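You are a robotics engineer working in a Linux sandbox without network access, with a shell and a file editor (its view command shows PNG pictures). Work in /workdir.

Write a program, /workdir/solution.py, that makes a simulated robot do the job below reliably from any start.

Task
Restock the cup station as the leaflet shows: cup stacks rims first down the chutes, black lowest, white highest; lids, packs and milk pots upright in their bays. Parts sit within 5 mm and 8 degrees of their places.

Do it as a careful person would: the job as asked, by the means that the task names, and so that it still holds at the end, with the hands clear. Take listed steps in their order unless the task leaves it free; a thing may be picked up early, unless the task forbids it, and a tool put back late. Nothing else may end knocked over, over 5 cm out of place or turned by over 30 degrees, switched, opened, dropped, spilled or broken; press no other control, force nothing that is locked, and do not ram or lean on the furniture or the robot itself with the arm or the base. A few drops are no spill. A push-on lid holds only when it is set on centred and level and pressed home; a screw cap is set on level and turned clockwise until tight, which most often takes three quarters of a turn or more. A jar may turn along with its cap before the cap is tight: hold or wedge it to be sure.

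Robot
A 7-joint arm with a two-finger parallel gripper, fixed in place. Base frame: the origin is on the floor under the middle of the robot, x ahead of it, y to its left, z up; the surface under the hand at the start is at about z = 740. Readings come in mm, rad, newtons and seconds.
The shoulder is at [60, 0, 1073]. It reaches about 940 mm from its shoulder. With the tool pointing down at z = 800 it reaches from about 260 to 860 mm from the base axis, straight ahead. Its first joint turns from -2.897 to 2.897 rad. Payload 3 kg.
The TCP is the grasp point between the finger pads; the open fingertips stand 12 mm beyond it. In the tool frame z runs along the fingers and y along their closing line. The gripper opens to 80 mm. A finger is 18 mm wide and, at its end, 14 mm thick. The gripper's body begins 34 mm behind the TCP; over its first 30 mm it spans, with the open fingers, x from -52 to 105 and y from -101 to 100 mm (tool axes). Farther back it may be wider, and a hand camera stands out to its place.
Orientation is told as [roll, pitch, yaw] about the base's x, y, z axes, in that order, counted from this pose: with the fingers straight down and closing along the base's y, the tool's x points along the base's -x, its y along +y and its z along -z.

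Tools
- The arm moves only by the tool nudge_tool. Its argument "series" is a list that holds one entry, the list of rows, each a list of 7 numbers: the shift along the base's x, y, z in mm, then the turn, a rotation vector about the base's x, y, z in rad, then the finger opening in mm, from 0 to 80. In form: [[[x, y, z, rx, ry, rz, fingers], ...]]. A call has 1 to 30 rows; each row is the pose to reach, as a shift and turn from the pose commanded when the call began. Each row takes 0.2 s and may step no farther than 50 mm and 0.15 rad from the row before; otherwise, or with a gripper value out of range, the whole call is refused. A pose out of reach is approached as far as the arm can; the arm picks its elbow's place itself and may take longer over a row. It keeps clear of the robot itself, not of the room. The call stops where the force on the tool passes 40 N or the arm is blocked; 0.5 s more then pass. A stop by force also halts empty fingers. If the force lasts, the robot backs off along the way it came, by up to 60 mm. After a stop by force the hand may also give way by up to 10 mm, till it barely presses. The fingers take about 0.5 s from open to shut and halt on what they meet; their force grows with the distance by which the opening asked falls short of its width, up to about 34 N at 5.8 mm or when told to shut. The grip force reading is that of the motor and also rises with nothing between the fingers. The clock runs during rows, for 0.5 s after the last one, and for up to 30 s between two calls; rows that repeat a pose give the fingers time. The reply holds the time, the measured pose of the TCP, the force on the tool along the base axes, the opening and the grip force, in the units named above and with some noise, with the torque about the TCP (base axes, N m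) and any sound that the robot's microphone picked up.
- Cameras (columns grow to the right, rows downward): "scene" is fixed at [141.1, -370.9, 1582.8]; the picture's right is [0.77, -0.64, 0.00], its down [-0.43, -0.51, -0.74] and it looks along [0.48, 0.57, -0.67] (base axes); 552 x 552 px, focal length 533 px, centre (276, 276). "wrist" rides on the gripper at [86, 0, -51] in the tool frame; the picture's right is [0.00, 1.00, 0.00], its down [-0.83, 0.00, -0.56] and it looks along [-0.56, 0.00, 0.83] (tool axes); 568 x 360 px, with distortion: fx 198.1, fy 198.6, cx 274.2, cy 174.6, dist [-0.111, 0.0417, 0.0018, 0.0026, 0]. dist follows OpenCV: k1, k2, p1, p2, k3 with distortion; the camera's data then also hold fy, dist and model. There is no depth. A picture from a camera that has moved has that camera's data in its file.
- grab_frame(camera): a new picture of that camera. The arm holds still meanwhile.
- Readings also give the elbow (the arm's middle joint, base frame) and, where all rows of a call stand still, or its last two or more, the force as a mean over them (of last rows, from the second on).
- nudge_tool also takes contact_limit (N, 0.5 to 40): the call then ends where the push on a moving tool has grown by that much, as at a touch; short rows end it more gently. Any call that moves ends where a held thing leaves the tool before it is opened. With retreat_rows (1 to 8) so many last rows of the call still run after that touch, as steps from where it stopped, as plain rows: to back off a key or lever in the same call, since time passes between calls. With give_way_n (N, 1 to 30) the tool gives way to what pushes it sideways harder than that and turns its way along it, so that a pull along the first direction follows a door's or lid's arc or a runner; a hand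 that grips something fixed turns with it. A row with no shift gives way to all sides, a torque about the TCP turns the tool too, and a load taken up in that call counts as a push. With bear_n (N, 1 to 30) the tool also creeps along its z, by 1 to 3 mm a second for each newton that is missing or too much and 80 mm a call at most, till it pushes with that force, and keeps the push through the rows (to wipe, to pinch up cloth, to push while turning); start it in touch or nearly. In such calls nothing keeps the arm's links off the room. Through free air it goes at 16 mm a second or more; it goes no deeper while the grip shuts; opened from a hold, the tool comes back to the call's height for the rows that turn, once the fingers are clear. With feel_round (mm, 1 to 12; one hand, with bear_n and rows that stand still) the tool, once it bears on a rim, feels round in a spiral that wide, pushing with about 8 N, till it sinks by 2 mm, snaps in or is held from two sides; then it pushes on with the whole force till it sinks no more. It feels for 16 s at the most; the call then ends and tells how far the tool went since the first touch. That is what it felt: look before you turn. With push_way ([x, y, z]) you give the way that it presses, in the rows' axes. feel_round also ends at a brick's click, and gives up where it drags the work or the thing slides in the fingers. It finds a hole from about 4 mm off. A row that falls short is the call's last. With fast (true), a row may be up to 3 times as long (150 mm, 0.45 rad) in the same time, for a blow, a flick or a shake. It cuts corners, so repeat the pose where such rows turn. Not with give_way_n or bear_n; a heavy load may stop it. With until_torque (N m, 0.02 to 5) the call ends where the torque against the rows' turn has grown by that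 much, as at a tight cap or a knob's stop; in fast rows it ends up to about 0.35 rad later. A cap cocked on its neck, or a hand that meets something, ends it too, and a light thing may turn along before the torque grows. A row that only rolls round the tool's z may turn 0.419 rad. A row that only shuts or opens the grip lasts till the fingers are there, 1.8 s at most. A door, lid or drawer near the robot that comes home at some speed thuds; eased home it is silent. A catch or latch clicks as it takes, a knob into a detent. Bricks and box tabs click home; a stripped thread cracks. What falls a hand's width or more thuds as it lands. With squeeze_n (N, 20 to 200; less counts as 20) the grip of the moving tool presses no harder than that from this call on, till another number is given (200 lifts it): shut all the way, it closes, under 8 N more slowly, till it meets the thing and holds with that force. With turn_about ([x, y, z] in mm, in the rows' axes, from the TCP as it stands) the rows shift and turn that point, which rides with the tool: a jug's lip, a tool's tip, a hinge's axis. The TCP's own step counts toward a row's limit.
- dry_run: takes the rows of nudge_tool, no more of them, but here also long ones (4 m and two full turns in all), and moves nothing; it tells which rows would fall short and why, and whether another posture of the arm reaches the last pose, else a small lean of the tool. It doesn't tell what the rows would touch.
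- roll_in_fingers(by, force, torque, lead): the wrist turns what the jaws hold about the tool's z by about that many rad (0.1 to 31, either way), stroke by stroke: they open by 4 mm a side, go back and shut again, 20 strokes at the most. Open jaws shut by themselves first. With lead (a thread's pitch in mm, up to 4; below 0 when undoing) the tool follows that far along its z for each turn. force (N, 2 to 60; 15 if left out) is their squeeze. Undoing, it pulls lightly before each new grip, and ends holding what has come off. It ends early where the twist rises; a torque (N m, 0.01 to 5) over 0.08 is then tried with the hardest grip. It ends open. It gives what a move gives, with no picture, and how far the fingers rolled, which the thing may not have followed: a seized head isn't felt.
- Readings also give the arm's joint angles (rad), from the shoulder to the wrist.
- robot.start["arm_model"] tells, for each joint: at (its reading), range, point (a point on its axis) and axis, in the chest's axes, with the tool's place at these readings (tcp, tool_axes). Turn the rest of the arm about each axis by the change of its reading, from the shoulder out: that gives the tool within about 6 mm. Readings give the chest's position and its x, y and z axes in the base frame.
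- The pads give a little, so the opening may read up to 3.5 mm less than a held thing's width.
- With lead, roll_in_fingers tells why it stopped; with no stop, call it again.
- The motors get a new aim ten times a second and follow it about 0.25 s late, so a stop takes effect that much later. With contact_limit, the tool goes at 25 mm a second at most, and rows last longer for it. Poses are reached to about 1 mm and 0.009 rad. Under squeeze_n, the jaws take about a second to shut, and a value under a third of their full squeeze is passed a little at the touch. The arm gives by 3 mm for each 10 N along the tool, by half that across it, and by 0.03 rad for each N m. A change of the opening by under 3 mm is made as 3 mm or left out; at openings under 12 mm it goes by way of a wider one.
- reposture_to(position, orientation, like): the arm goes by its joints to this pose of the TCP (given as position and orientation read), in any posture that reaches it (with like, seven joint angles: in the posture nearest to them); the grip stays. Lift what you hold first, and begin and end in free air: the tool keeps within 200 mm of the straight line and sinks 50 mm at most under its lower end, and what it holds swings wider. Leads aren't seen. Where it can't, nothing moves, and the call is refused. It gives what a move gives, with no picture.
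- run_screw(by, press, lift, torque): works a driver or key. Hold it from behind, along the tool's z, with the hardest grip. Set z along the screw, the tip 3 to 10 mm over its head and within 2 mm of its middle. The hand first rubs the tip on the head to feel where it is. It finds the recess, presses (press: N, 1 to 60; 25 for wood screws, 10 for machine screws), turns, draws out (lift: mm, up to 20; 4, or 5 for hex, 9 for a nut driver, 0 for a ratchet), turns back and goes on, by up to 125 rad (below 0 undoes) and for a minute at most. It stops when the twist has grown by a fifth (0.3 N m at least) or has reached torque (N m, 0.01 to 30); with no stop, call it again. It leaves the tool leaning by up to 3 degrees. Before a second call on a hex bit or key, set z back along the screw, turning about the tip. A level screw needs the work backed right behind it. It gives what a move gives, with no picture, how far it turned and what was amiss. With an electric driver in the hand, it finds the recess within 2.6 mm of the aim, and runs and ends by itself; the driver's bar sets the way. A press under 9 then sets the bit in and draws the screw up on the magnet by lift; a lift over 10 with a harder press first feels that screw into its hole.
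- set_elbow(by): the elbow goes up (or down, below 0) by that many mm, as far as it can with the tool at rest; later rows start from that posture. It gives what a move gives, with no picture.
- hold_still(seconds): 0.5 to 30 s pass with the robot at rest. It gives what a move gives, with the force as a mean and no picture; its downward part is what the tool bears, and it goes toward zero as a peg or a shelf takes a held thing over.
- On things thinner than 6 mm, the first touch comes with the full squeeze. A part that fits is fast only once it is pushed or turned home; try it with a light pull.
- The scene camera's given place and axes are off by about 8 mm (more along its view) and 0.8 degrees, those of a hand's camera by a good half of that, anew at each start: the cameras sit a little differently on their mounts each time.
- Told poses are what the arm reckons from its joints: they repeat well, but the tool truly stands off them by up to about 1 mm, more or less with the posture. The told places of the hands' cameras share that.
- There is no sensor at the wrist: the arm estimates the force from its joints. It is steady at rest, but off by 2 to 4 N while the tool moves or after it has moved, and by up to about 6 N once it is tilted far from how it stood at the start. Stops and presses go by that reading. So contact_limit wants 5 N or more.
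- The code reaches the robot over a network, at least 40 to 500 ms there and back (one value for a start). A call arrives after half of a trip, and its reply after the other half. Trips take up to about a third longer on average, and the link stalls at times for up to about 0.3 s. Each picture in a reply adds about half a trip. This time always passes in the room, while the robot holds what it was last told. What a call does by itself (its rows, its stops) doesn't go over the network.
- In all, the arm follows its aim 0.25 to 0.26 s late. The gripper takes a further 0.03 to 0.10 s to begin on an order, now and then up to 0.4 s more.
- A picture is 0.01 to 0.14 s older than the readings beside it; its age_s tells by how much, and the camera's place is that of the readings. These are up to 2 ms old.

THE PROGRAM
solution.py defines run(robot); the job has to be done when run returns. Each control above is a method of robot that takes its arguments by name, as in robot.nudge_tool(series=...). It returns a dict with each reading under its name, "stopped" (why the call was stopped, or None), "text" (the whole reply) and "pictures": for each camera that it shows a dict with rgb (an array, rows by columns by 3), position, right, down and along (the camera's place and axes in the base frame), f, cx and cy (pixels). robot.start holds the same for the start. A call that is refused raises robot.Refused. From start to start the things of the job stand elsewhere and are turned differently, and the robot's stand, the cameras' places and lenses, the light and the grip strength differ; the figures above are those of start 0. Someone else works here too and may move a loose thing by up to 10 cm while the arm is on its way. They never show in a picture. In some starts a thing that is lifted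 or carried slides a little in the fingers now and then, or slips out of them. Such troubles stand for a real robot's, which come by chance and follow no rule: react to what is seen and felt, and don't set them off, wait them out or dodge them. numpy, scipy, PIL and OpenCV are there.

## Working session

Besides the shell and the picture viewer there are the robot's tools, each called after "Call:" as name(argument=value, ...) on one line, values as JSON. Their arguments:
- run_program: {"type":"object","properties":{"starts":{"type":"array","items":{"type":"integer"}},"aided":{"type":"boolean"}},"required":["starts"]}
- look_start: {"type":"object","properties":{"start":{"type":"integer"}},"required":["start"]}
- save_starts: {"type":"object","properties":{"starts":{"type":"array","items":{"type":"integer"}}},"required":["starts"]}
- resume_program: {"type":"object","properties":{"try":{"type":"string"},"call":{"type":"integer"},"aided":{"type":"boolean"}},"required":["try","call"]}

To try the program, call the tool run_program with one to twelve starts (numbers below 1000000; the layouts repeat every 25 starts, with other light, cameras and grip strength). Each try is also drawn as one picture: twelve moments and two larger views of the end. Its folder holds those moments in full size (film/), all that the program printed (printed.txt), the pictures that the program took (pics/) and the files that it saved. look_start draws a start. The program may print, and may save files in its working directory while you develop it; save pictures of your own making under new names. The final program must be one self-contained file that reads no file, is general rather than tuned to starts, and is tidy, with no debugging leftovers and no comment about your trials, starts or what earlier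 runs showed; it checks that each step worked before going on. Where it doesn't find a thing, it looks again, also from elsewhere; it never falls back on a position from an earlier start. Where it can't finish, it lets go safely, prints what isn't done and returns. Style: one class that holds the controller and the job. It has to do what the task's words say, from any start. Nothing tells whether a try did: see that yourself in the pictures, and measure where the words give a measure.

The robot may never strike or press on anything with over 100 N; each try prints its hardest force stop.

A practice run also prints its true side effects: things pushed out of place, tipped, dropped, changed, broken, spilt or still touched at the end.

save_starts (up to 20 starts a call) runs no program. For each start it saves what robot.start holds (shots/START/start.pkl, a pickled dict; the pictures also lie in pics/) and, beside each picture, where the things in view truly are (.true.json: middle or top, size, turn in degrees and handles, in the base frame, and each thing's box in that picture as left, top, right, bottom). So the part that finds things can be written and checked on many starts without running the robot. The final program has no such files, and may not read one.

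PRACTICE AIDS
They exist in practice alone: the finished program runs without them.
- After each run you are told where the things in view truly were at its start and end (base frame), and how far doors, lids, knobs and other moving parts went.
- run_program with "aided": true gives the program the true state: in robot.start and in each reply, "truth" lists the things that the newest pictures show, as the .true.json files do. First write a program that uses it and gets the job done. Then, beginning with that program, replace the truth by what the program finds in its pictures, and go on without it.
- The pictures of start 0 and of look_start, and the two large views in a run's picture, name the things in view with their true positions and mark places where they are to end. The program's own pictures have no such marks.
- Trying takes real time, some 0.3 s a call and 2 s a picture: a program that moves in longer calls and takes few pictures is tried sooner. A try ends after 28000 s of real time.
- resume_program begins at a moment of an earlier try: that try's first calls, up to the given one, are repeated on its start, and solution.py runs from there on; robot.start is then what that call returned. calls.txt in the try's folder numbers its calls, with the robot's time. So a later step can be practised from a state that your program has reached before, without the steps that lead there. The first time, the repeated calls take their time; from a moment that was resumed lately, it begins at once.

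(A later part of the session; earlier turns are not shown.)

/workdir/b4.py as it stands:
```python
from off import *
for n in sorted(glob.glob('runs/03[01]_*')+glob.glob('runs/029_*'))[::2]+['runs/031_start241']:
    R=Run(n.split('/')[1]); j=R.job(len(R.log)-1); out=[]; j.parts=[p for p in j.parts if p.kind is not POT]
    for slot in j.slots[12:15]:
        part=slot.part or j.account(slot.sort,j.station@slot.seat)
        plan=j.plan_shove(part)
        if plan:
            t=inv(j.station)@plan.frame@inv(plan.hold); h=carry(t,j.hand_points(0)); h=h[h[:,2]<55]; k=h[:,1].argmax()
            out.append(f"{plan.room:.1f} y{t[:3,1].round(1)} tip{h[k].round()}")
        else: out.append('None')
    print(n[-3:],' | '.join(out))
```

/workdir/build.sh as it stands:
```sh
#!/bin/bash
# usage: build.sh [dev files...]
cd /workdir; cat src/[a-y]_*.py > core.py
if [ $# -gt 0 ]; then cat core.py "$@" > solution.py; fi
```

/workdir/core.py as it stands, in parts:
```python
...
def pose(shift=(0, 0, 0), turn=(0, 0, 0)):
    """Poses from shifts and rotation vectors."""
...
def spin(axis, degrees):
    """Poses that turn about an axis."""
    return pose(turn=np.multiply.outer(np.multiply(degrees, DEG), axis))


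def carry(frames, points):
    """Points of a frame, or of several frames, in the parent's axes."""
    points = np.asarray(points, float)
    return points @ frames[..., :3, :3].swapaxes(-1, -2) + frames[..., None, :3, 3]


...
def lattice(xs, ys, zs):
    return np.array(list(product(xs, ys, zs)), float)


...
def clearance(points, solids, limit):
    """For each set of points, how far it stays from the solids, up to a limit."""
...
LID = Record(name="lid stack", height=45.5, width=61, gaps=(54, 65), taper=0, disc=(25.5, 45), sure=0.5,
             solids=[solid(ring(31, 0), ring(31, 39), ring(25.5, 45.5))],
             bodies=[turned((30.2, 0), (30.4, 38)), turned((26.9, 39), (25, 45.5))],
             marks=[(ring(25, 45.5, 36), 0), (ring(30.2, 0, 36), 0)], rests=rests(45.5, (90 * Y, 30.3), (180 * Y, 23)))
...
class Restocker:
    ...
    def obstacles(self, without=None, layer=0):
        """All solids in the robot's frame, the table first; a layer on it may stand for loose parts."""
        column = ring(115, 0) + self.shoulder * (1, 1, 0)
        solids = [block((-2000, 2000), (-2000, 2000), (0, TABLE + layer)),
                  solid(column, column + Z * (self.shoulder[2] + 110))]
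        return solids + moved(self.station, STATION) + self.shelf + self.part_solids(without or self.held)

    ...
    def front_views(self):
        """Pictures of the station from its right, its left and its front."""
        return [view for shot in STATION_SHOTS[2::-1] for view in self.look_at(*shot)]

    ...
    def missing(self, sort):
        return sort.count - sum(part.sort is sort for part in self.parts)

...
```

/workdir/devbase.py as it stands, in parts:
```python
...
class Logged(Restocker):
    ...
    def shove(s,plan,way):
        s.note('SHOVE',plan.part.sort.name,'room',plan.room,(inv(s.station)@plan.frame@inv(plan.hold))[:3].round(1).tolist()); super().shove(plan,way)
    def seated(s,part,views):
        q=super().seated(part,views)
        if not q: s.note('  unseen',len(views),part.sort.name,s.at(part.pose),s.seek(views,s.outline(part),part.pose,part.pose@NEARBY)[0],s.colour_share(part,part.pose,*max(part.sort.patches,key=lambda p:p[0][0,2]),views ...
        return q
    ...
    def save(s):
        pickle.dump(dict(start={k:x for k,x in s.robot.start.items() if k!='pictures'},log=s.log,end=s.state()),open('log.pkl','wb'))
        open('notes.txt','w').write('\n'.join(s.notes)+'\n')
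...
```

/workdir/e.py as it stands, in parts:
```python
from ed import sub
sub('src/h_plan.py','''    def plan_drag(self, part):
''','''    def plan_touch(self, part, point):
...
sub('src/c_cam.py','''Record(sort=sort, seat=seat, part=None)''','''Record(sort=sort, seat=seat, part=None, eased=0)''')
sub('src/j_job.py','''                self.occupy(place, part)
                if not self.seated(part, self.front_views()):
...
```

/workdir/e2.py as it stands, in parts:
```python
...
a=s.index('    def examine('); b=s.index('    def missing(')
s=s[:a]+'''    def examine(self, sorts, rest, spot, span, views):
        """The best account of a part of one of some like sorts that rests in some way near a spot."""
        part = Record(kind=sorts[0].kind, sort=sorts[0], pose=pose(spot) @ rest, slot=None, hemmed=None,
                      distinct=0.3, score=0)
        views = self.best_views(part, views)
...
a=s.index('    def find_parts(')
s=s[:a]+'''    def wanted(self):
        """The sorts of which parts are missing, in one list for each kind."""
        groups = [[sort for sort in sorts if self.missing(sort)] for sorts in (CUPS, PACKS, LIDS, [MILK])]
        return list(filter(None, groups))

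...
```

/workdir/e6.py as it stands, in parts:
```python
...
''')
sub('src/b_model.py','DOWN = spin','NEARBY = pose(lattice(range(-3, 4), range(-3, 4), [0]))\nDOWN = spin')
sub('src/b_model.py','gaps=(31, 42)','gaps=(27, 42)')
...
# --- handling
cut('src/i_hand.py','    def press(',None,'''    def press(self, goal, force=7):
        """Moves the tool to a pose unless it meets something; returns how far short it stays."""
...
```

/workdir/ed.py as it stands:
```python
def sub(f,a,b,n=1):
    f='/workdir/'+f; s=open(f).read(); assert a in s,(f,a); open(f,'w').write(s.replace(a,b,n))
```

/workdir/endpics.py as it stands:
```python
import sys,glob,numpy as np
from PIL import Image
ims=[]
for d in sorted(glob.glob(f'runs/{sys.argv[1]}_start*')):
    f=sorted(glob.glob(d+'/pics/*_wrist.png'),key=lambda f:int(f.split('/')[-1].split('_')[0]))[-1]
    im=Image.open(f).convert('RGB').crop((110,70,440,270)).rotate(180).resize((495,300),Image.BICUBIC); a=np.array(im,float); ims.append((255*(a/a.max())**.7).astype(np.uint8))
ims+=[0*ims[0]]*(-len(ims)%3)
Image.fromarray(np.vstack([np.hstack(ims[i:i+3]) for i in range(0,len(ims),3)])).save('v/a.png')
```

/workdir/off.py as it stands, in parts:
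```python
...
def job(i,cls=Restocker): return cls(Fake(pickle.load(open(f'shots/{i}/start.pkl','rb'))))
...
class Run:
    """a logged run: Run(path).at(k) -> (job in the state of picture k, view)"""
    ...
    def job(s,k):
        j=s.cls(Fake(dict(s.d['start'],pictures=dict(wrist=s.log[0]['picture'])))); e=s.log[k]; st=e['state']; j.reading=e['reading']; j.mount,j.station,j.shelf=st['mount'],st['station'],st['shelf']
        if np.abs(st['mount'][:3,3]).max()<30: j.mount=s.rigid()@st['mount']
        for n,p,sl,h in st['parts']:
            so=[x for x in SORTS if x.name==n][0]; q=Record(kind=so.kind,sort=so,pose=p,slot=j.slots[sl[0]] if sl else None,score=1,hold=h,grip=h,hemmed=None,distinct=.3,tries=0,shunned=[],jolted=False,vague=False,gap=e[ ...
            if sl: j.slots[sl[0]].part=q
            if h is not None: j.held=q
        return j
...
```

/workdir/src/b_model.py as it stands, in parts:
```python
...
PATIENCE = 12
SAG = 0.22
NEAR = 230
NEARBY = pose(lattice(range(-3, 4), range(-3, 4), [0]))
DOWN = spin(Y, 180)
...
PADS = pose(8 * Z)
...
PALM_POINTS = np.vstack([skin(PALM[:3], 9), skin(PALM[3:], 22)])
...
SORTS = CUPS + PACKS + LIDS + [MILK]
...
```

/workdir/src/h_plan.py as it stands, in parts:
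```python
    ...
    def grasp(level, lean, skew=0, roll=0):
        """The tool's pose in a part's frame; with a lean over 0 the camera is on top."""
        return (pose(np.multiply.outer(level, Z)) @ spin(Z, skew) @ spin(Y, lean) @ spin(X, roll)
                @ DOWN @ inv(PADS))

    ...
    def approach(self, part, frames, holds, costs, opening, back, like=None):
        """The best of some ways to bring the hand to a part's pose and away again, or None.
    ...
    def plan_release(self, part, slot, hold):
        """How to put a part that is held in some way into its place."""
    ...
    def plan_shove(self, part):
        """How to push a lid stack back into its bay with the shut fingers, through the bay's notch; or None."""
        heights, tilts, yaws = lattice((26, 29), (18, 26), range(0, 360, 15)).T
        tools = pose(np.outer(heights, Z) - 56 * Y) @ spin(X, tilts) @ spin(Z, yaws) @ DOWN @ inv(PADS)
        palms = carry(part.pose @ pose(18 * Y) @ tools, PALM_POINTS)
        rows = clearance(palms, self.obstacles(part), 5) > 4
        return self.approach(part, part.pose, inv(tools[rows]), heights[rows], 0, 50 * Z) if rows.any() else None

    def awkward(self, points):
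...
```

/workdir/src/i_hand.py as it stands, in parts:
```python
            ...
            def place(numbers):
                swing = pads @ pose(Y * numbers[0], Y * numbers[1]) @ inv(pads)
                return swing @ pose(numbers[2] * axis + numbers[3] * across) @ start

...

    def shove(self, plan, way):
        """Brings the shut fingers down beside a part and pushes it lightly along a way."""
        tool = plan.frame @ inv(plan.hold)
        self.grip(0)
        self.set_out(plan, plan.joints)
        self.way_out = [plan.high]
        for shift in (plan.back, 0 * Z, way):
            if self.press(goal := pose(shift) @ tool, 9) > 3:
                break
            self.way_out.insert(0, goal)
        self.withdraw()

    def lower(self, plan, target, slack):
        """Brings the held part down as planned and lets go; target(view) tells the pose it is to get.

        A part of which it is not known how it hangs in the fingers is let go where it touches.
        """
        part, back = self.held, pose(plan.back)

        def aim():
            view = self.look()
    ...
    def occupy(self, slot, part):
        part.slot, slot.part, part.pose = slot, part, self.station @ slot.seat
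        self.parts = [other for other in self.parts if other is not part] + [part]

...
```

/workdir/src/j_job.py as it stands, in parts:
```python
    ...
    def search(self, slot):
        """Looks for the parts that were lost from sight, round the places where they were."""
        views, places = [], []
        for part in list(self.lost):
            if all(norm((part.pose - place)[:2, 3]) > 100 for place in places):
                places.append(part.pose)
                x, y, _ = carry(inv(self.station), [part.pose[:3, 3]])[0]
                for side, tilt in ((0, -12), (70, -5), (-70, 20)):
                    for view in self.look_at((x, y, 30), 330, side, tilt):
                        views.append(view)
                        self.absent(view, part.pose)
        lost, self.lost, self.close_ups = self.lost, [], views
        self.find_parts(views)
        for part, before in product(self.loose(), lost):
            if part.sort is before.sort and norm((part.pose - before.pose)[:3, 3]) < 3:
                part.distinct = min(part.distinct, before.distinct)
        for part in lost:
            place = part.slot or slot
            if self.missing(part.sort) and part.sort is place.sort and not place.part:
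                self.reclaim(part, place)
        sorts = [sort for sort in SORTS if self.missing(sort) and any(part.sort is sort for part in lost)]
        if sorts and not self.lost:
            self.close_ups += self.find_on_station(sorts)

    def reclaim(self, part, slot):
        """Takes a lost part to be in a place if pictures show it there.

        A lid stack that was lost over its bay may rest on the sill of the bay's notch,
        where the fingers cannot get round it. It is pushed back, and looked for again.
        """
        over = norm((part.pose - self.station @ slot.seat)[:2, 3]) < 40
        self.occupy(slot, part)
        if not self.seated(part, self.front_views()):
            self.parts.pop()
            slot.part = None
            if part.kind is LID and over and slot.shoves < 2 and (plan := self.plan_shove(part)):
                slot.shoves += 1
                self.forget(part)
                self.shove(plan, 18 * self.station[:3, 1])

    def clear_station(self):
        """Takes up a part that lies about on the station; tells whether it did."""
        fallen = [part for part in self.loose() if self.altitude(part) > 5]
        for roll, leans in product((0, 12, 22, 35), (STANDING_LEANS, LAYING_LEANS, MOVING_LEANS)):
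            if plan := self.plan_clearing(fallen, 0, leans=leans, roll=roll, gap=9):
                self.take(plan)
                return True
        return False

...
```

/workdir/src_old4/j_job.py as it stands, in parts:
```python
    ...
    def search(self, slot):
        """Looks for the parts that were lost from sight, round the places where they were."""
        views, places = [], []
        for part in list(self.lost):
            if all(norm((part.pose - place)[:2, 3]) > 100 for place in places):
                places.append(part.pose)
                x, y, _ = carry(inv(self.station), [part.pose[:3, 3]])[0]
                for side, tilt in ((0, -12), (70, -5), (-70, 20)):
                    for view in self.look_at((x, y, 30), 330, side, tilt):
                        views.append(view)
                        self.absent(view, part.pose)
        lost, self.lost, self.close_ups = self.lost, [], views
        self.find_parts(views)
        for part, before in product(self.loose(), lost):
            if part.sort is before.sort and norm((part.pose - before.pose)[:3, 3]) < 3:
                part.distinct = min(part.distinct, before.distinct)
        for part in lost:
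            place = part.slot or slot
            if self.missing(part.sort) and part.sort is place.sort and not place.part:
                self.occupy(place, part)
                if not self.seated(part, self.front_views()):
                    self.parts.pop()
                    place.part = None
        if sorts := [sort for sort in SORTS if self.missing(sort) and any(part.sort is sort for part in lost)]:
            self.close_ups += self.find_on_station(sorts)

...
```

```bash
cd /workdir && python - <<'E'
from ed import sub
sub('src/h_plan.py','''        heights, tilts, yaws = lattice((26, 29), (18, 26), range(0, 360, 15)).T
        tools = pose(np.outer(heights, Z) - 56 * Y) @ spin(X, tilts) @ spin(Z, yaws) @ DOWN @ inv(PADS)
        palms = carry(part.pose @ pose(18 * Y) @ tools, PALM_POINTS)
        rows = clearance(palms, self.obstacles(part), 5) > 4
        return self.approach(part, part.pose, inv(tools[rows]), heights[rows], 0, 50 * Z) if rows.any() else None
''','''        tilts, yaws, _ = lattice((18, 22, 26), range(0, 360, 15), [0]).T
        tools = pose((0, -58, 25)) @ spin(X, tilts) @ spin(Z, yaws) @ DOWN @ inv(PADS)
        rows = clearance(carry(part.pose @ pose(SHOVE * Y) @ tools, PALM_POINTS), self.obstacles(part), 5) > 4
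        return self.approach(part, part.pose, inv(tools[rows]), tilts[rows] / 4, 0, 50 * Z) if rows.any() else None
''')
sub('src/j_job.py','self.shove(plan, 18 * self.station[:3, 1])','self.shove(plan, SHOVE * self.station[:3, 1])')
sub('src/b_model.py','SAG = 0.22\n','SAG = 0.22\nSHOVE = 17\n')
E
./build.sh devbase.py dev5.py; awk 'length>120' src/*.py; python b4.py 2>&1 | tail -6 | cut -c1-230
```

```text
232 4.0 y[-0.7 -0.7 -0.2] tip[-66. -64.  34.] | 4.0 y[-0.7  0.7  0.2] tip[ 66. -64.  34.] | 6.2 y[-1.  0.  0.] tip[ -0. -71.  32.]
234 4.0 y[-0.7 -0.7 -0.2] tip[-66. -64.  34.] | 4.0 y[-0.7  0.7  0.2] tip[ 66. -64.  34.] | 5.2 y[-1.   0.2  0.1] tip[-11. -68.  33.]
236 4.0 y[-0.7 -0.7 -0.2] tip[-66. -64.  34.] | 4.0 y[-0.7  0.7  0.2] tip[ 66. -64.  34.] | 6.2 y[-1.  0.  0.] tip[  0. -71.  32.]
238 4.0 y[-0.7 -0.7 -0.2] tip[-66. -64.  34.] | 4.0 y[-0.7  0.7  0.2] tip[ 66. -64.  34.] | 6.2 y[-1.  0.  0.] tip[  0. -71.  32.]
240 4.0 y[-0.7 -0.7 -0.2] tip[-66. -64.  34.] | 4.0 y[-0.7  0.7  0.2] tip[ 66. -64.  34.] | 6.2 y[-1.  0.  0.] tip[ -0. -71.  32.]
241 4.0 y[-0.7 -0.7 -0.2] tip[-66. -64.  34.] | 4.0 y[-0.7  0.7  0.2] tip[ 66. -64.  34.] | 6.2 y[-1.  0.  0.] tip[  0. -71.  32.]
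```

Call:
resume_program(try="031_start241", call=641)

```text
start 241: the program ran to its end; ended at 1520 s after 246 calls; force stops 0; side effects: none; picture: runs/034_start241/film.png
truly, at the start (base frame, mm): cup station middle [461.0, 407.0, 837.0], turned -44.0 degrees; black espresso cup stack middle [266.0, 583.0, 808.0], turned -36.0 degrees; brown espresso cup stack middle [102.0, 698.0, 808.0], turned 28.0 degrees; white espresso cup stack middle [128.0, 438.0, 808.0], turned -38.0 degrees; black espresso cup stack middle [317.0, 687.0, 808.0], turned -113.0 degrees; brown espresso cup stack middle [170.0, 544.0, 808.0], turned -51.0 degrees; white espresso cup stack middle [209.0, 655.0, 808.0], turned -33.0 degrees; black espresso lid stack middle [728.0, 63.0, 763.0], turned -43.0 degrees; white espresso lid stack middle [578.0, 106.0, 763.0], turned -52.0 degrees; black espresso lid stack middle [480.0, 73.0, 763.0], turned -44.0 degrees; stirrer pack middle [585.0, -64.0, 789.0], turned 33.0 degrees; stirrer pack middle [654.0, 137.0, 789.0], turned 62.0 degrees; sugar pack middle [718.0, -26.0, 789.0], turned 43.0 degrees; sugar pack middle [904.0, 209.0, 789.0], turned 96.0 degrees; coffee pack middle [448.0, 214.0, 789.0], turned -132.0 degrees; coffee pack middle [803.0, 252.0, 789.0], turned 35.0 degrees
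truly, at the end (base frame, mm): cup station middle [461.0, 407.0, 837.0], turned -44.0 degrees; black espresso cup stack middle [548.0, 244.0, 820.0], turned 160.0 degrees; brown espresso cup stack middle [580.0, 279.0, 868.0], turned -32.0 degrees; white espresso cup stack middle [363.0, 554.0, 915.0], turned -150.0 degrees; black espresso cup stack middle [297.0, 487.0, 821.0], turned 138.0 degrees; brown espresso cup stack middle [330.0, 520.0, 868.0], turned -74.0 degrees; white espresso cup stack middle [612.0, 314.0, 915.0], turned -106.0 degrees; black espresso lid stack middle [396.0, 441.0, 771.0], turned 45.0 degrees; white espresso lid stack middle [578.0, 106.0, 763.0], turned -52.0 degrees; black espresso lid stack middle [494.0, 345.0, 776.0], turned -162.0 degrees; stirrer pack middle [425.0, 496.0, 841.0], turned 136.0 degrees; stirrer pack middle [450.0, 471.0, 841.0], turned 136.0 degrees; sugar pack middle [476.0, 446.0, 841.0], turned 136.0 degrees; sugar pack middle [499.0, 422.0, 841.0], turned -44.0 degrees; coffee pack middle [524.0, 398.0, 841.0], turned 136.0 degrees; coffee pack middle [550.0, 374.0, 841.0], turned -44.0 degrees
031_start241 151
UNFILLED
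filled 13 422 1520.1
```

```bash
cd /workdir; cut -c1-220 runs/034_start241/notes.txt | head -34; python - <<'E'
from PIL import Image
import numpy as np,glob
fs=sorted(glob.glob('runs/034_start241/pics/*_wrist.png'),key=lambda f:int(f.split('/')[-1].split('_')[0]))
W=Image.new('RGB',(568*3,360*3))
for i,k in enumerate((12,13,14,15,16,17,24,25,26)):
    x=(np.asarray(Image.open(fs[k]).convert('RGB'))/255.)**0.5
    W.paste(Image.fromarray((x*255).astype('uint8')).crop((142,40,426,220)).resize((568,360),Image.LANCZOS),((i%3)*568,(i//3)*360))
W.save('v/a.png')
E
```

```text
[3] FOUND 18 []
[6]   unseen 1 black lid stack [ 70. -23.   8.] 0.37 1.0
[6]   unseen 1 black lid stack [ 70. -23.   8.] 0.28 1.0
[6]   unseen 1 black lid stack [ 70. -23.   8.] 0.39 1.0
[6]   unseen 3 black lid stack [ 70. -23.   8.] 0.33 1.0
[6] SHOVE black lid stack room 3.97 [[-0.7, -0.7, 0.0, 69.5], [-0.7, 0.7, 0.3, -83.3], [-0.2, 0.2, -1.0, 40.6]]
[6]   width 0.0
[6]   STOP stopped in row 5: the force on the tool changed by as much as was aske [-2.4, -4.1, 1.9] [ 70. -71.  40.]
[9] FOUND 18 []
[12]   unseen 1 black lid stack [ 70. -23.   8.] 0.35 1.0
[12]   unseen 1 black lid stack [ 70. -23.   8.] 0.26 1.0
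[12]   unseen 1 black lid stack [ 70. -23.   8.] 0.39 1.0
[12]   unseen 3 black lid stack [ 70. -23.   8.] 0.31 1.0
[12] SHOVE black lid stack room 3.97 [[-0.7, -0.7, 0.0, 69.5], [-0.7, 0.7, 0.3, -83.3], [-0.2, 0.2, -1.0, 40.6]]
[12]   width 0.0
[15] FOUND 18 []
[18]   unseen 1 black lid stack [ 70. -23.   8.] 0.37 1.0
[18]   unseen 1 black lid stack [ 70. -23.   8.] 0.23 1.0
[18]   unseen 1 black lid stack [ 70. -23.   8.] 0.38 1.0
[18]   unseen 3 black lid stack [ 70. -23.   8.] 0.3 1.0
[18] HUNT ['black lid stack']
[25] FOUND 18 []
[33] FOUND 19 [('black lid stack', [295.0, -288.0, 30.0], 0.36, 0.0)]
[33] TAKE black lid stack [ 295. -288.   30.] room 12.0 level 35.0 skew/lean/roll [  0. -30.   0.] q [-0.4  0.2  0.   2.8  1.8  1.   0.2]
[34]   faint black lid stack [ 295. -288.   30.] 0.26
[34] SETBACK the black lid stack is not seen where it was
[37] FOUND 18 []
[40]   unseen 1 black lid stack [ 70. -23.   8.] 0.37 1.0
[40]   unseen 1 black lid stack [ 70. -23.   8.] 0.25 1.0
[40]   unseen 1 black lid stack [ 70. -23.   8.] 0.34 1.0
[40]   unseen 3 black lid stack [ 70. -23.   8.] 0.3 1.0
[40] HUNT ['black lid stack']
[47] FOUND 19 [('black lid stack', [66.0, -21.0, 52.0], 0.33, -1.0)]
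[47] SETBACK there is no way to bring a black lid stack to its place
```

View /workdir/v/a.png

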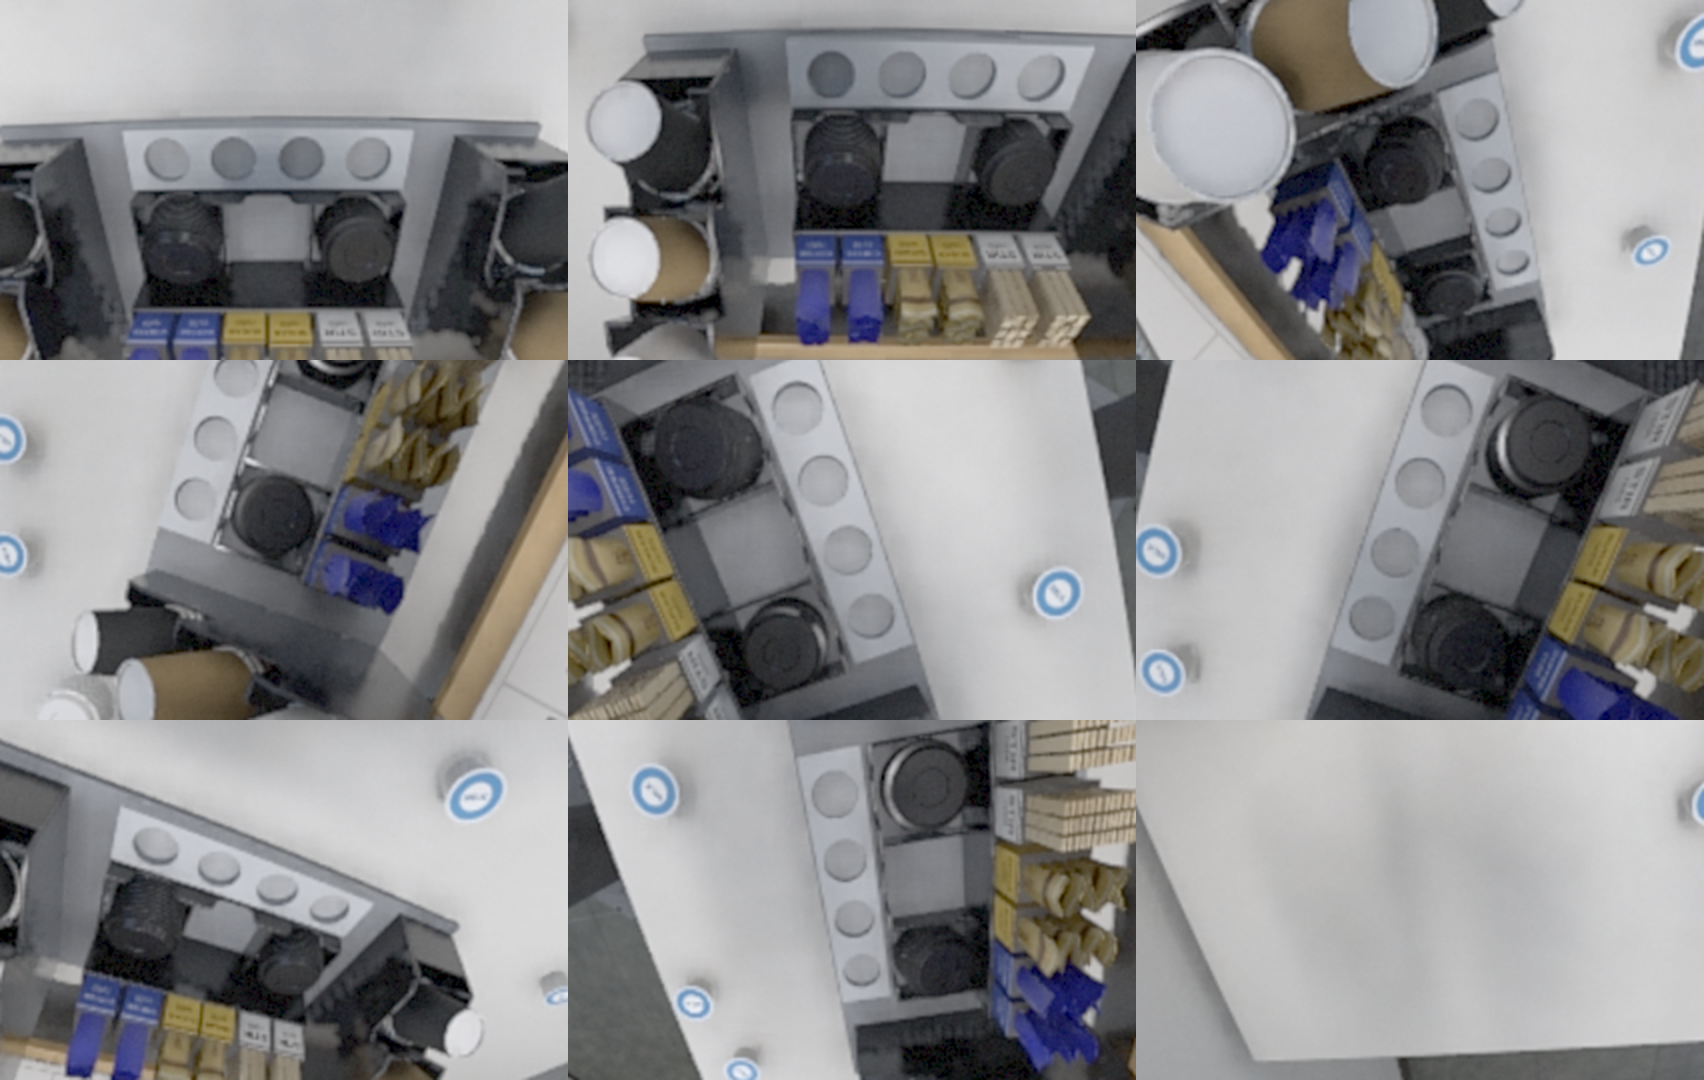

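```bash
cd /workdir && rm -rf src_old6 && cp -r src src_old6 && cp src_old4/h_plan.py src_old4/c_cam.py src/ && python - <<'E'
from ed import sub
import re
s=open('src/i_hand.py').read()
a=s.index('    def shove('); b=s.index('    def lower(')
open('src/i_hand.py','w').write(s[:a]+s[b:])
s=open('src/j_job.py').read()
a=s.index('    def reclaim('); b=s.index('    def clear_station(')
s=s[:a]+s[b:]
s=s.replace('''                self.reclaim(part, place)
        sorts = [sort for sort in SORTS if self.missing(sort) and any(part.sort is sort for part in lost)]
        if sorts and not self.lost:
''','''                self.occupy(place, part)
                if not self.seated(part, self.front_views()):
                    self.parts.pop()
                    place.part = None
        if sorts := [sort for sort in SORTS if self.missing(sort) and any(part.sort is sort for part in lost)]:
''')
open('src/j_job.py','w').write(s)
sub('src/b_model.py','SHOVE = 17\n','')
s=open('devbase.py').read()
a=s.index('    def shove('); b=s.index('    def seated(')
open('devbase.py','w').write(s[:a]+s[b:])
E
diff -r src_old4 src | grep -v "^[<>] #" | head -90
grep -h -B6 "lid stack met something" runs/02[6-9]_*/notes.txt runs/03[01]_*/notes.txt | grep -E "PUT|STOP|load" | cut -c1-170 | head -60; grep -h "PUT \[1[234]\]" runs/029_*/notes.txt runs/03[01]_*/notes.txt | wc -l
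```

```text
diff -r src_old4/b_model.py src/b_model.py
143,145c143,145
---
149c149
<     CUP.name: Record(levels=(110, 122), leans=(0, 15, 30, 45, -15, -30, 60, 75), turns=ROUND, depth=100,
---
>     CUP.name: Record(levels=(110, 122), leans=(0, 15, 30, 45, -15, -30, 60, 75), turns=ROUND, depth=100, play=12,
152c152
<     PACK.name: Record(levels=(74, 86), leans=(0, 10, -10, 20, -20, 32, -32), turns=(0, 180), depth=25,
---
>     PACK.name: Record(levels=(74, 86), leans=(0, 10, -10, 20, -20, 32, -32), turns=(0, 180), depth=25, play=12,
154c154
<     LID.name: Record(levels=(35,), leans=(0, -20, 20, -30, 30, 45), turns=ROUND, depth=29,
---
>     LID.name: Record(levels=(35,), leans=(0, -20, 20, -30, 30, 45), turns=ROUND, depth=29, play=6,
159c159
<     POT.name: Record(levels=(23,), leans=(0, 15, -15, 25, -25, 35, -35), turns=ROUND, depth=9,
---
>     POT.name: Record(levels=(23,), leans=(0, 15, -15, 25, -25, 35, -35), turns=ROUND, depth=9, play=12,
diff -r src_old4/g_parts.py src/g_parts.py
160c160
<         accounts = []
---
>         level, propped = [], []
162,163c162
<             accounts.append(account := copy(part))
<             account.pose = frame
---
>             level.append(account := self.account(sorts[0], frame))
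165c164
<             self.classify(account, sorts, near)
---
>             match = self.classify(account, sorts, near)
167,172c166,170
<         best = max(accounts, key=lambda account: account.score)
<         if span > 20 and best.score > 0.15:
<             tipped = self.tipped(best, self.best_views(best, views))
<             if tipped.score > best.score + 0.08 and -4 < self.altitude(tipped) < 10:
<                 return tipped
<         return best
---
>             if span > 20 and max(match, account.score) > 0.15:
>                 propped.append(self.tipped(account, near))
>         best = max(level, key=lambda account: account.score)
>         propped = [other for other in propped if other.score > best.score + 0.08 and -4 < self.altitude(other) < 10]
>         return max(propped, key=lambda account: account.score, default=best)
197c195
<         self.lost.append(part)
---
>         self.lost = [other for other in self.lost if other is not part] + [part]
diff -r src_old4/i_hand.py src/i_hand.py
131c131
<             if apart(part.hold, plan.hold) > 9:
---
>             if apart(part.hold, plan.hold) > min(9, HANDLING[part.kind.name].play):
diff -r src_old4/j_job.py src/j_job.py
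118,120c118,120
<         part, plan = self.held, None
<         firm = part.kind is CUP or self.errand and apart(part.grip, part.caught) < 12
<         if part.sort is slot.sort and part.tries < len(HANDLING[part.kind.name].probes) and firm and not part.vague:
---
>         part, plan, handling = self.held, None, HANDLING[self.held.kind.name]
>         firm = part.kind is CUP or self.errand and apart(part.grip, part.caught) < handling.play
>         if part.sort is slot.sort and part.tries < len(handling.probes) and firm and not part.vague:
90
```

```bash
cd /workdir && cat > b5.py <<'E'
from off import *
for n in ['031_start241','031_start240','030_start222','029_start215']:
    R=Run(n); 
    k=[i for i,e in enumerate(R.log) if 'put' in e['tag'] and 'aim' in e['tag'] and any('lid' in p[0] and p[3] is not None for p in e['state']['parts'])]
    j=R.job(k[0]-1)
    for sl in j.slots[12:15]:
        parts=[p for p in j.parts if p.kind is LID and not p.slot][:1]
        hold=inv(j.grasp(35,-20)); p=parts[0]; j.held=None
        plan=j.plan_release(p,sl,hold)
        f=inv(j.station@sl.seat)@plan.frame; t=inv(j.station)@plan.frame@inv(plan.hold)
        print(n,sl.seat[0,3],f[:3,3].round(1),f[:3,2].round(2),'room',round(plan.room,1),'y',t[:3,1].round(2),'z',t[:3,2].round(2))
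E
python b5.py; ls runs | grep -E "^0(0|1)" | head -80 | tr '\n' ' '
```

```text
031_start241 -69.5 [-0.6  0.6 24.1] [ 0.14 -0.14  0.98] room 6.8 y [-0.91 -0.41  0.07] z [-0.27  0.44 -0.86]
031_start241 69.5 [ 0.6  0.6 24.1] [-0.14 -0.14  0.98] room 6.8 y [-0.91  0.41 -0.07] z [ 0.27  0.44 -0.86]
031_start241 0.0 [-0.  0.  8.] [0. 0. 1.] room 7.6 y [-1.  0.  0.] z [ 0.    0.34 -0.94]
031_start240 -69.5 [-0.6  0.6 24.1] [ 0.14 -0.14  0.98] room 6.8 y [-0.91 -0.41  0.07] z [-0.27  0.44 -0.86]
031_start240 69.5 [ 0.6  0.6 24.1] [-0.14 -0.14  0.98] room 6.8 y [-0.91  0.41 -0.07] z [ 0.27  0.44 -0.86]
031_start240 0.0 [-0.  0.  8.] [0. 0. 1.] room 7.6 y [-0.98 -0.21  0.  ] z [-0.07  0.33 -0.94]
030_start222 -69.5 [-0.6  0.6 24.1] [ 0.14 -0.14  0.98] room 6.8 y [-0.91 -0.41  0.07] z [-0.27  0.44 -0.86]
030_start222 69.5 [ 0.9  0.9 24.2] [-0.19 -0.19  0.96] room 7.6 y [-0.94  0.32 -0.12] z [ 0.28  0.5  -0.82]
030_start222 0.0 [ 0. -0.  8.] [0. 0. 1.] room 6.8 y [-0.98 -0.21  0.  ] z [-0.07  0.33 -0.94]
029_start215 -69.5 [-0.6  0.6 24.1] [ 0.14 -0.14  0.98] room 6.8 y [-0.91 -0.41  0.07] z [-0.27  0.44 -0.86]
029_start215 69.5 [ 0.6  0.6 24.1] [-0.14 -0.14  0.98] room 6.8 y [-0.91  0.41 -0.07] z [ 0.27  0.44 -0.86]
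029_start215 0.0 [-0.  0.  8.] [0. 0. 1.] room 7.6 y [-0.98 -0.21  0.  ] z [-0.07  0.33 -0.94]
002_start3 004_start0 005_start0 006_start0 007_start0 008_start0 009_start1 009_start10 009_start11 009_start12 009_start13 009_start14 009_start15 009_start16 009_start17 009_start18 009_start19 009_start2 009_start20 009_start21 009_start22 009_start23 009_start24 009_start3 009_start4 009_start5 009_start6 009_start7 009_start8 009_start9 010_start13 010_start14 010_start15 010_start16 010_start17 010_start18 010_start19 010_start20 010_start21 010_start22 010_start23 010_start24 011_start1 011_start2 012_start13 012_start15 012_start2 012_start22 012_start23 012_start3 013_start6 013_start7 013_start8 013_start9 014_start2 014_start3 015_start11 015_start5 016_start29 016_start31 016_start32 016_start34 017_start28 017_start31 018_start25 018_start35 018_start37 018_start39 018_start41 018_start42 019_start43 019_start44 019_start45 019_start46 019_start49 019_start51 019_start55 019_start58 
```

```bash
cd /workdir && sed -i 's/depth=29, play=6,/depth=29, play=5.5,/' src/b_model.py && ./build.sh devbase.py && python -m pyflakes core.py 2>/dev/null | head; python endpics.py 031
```

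```text
(no output)
```

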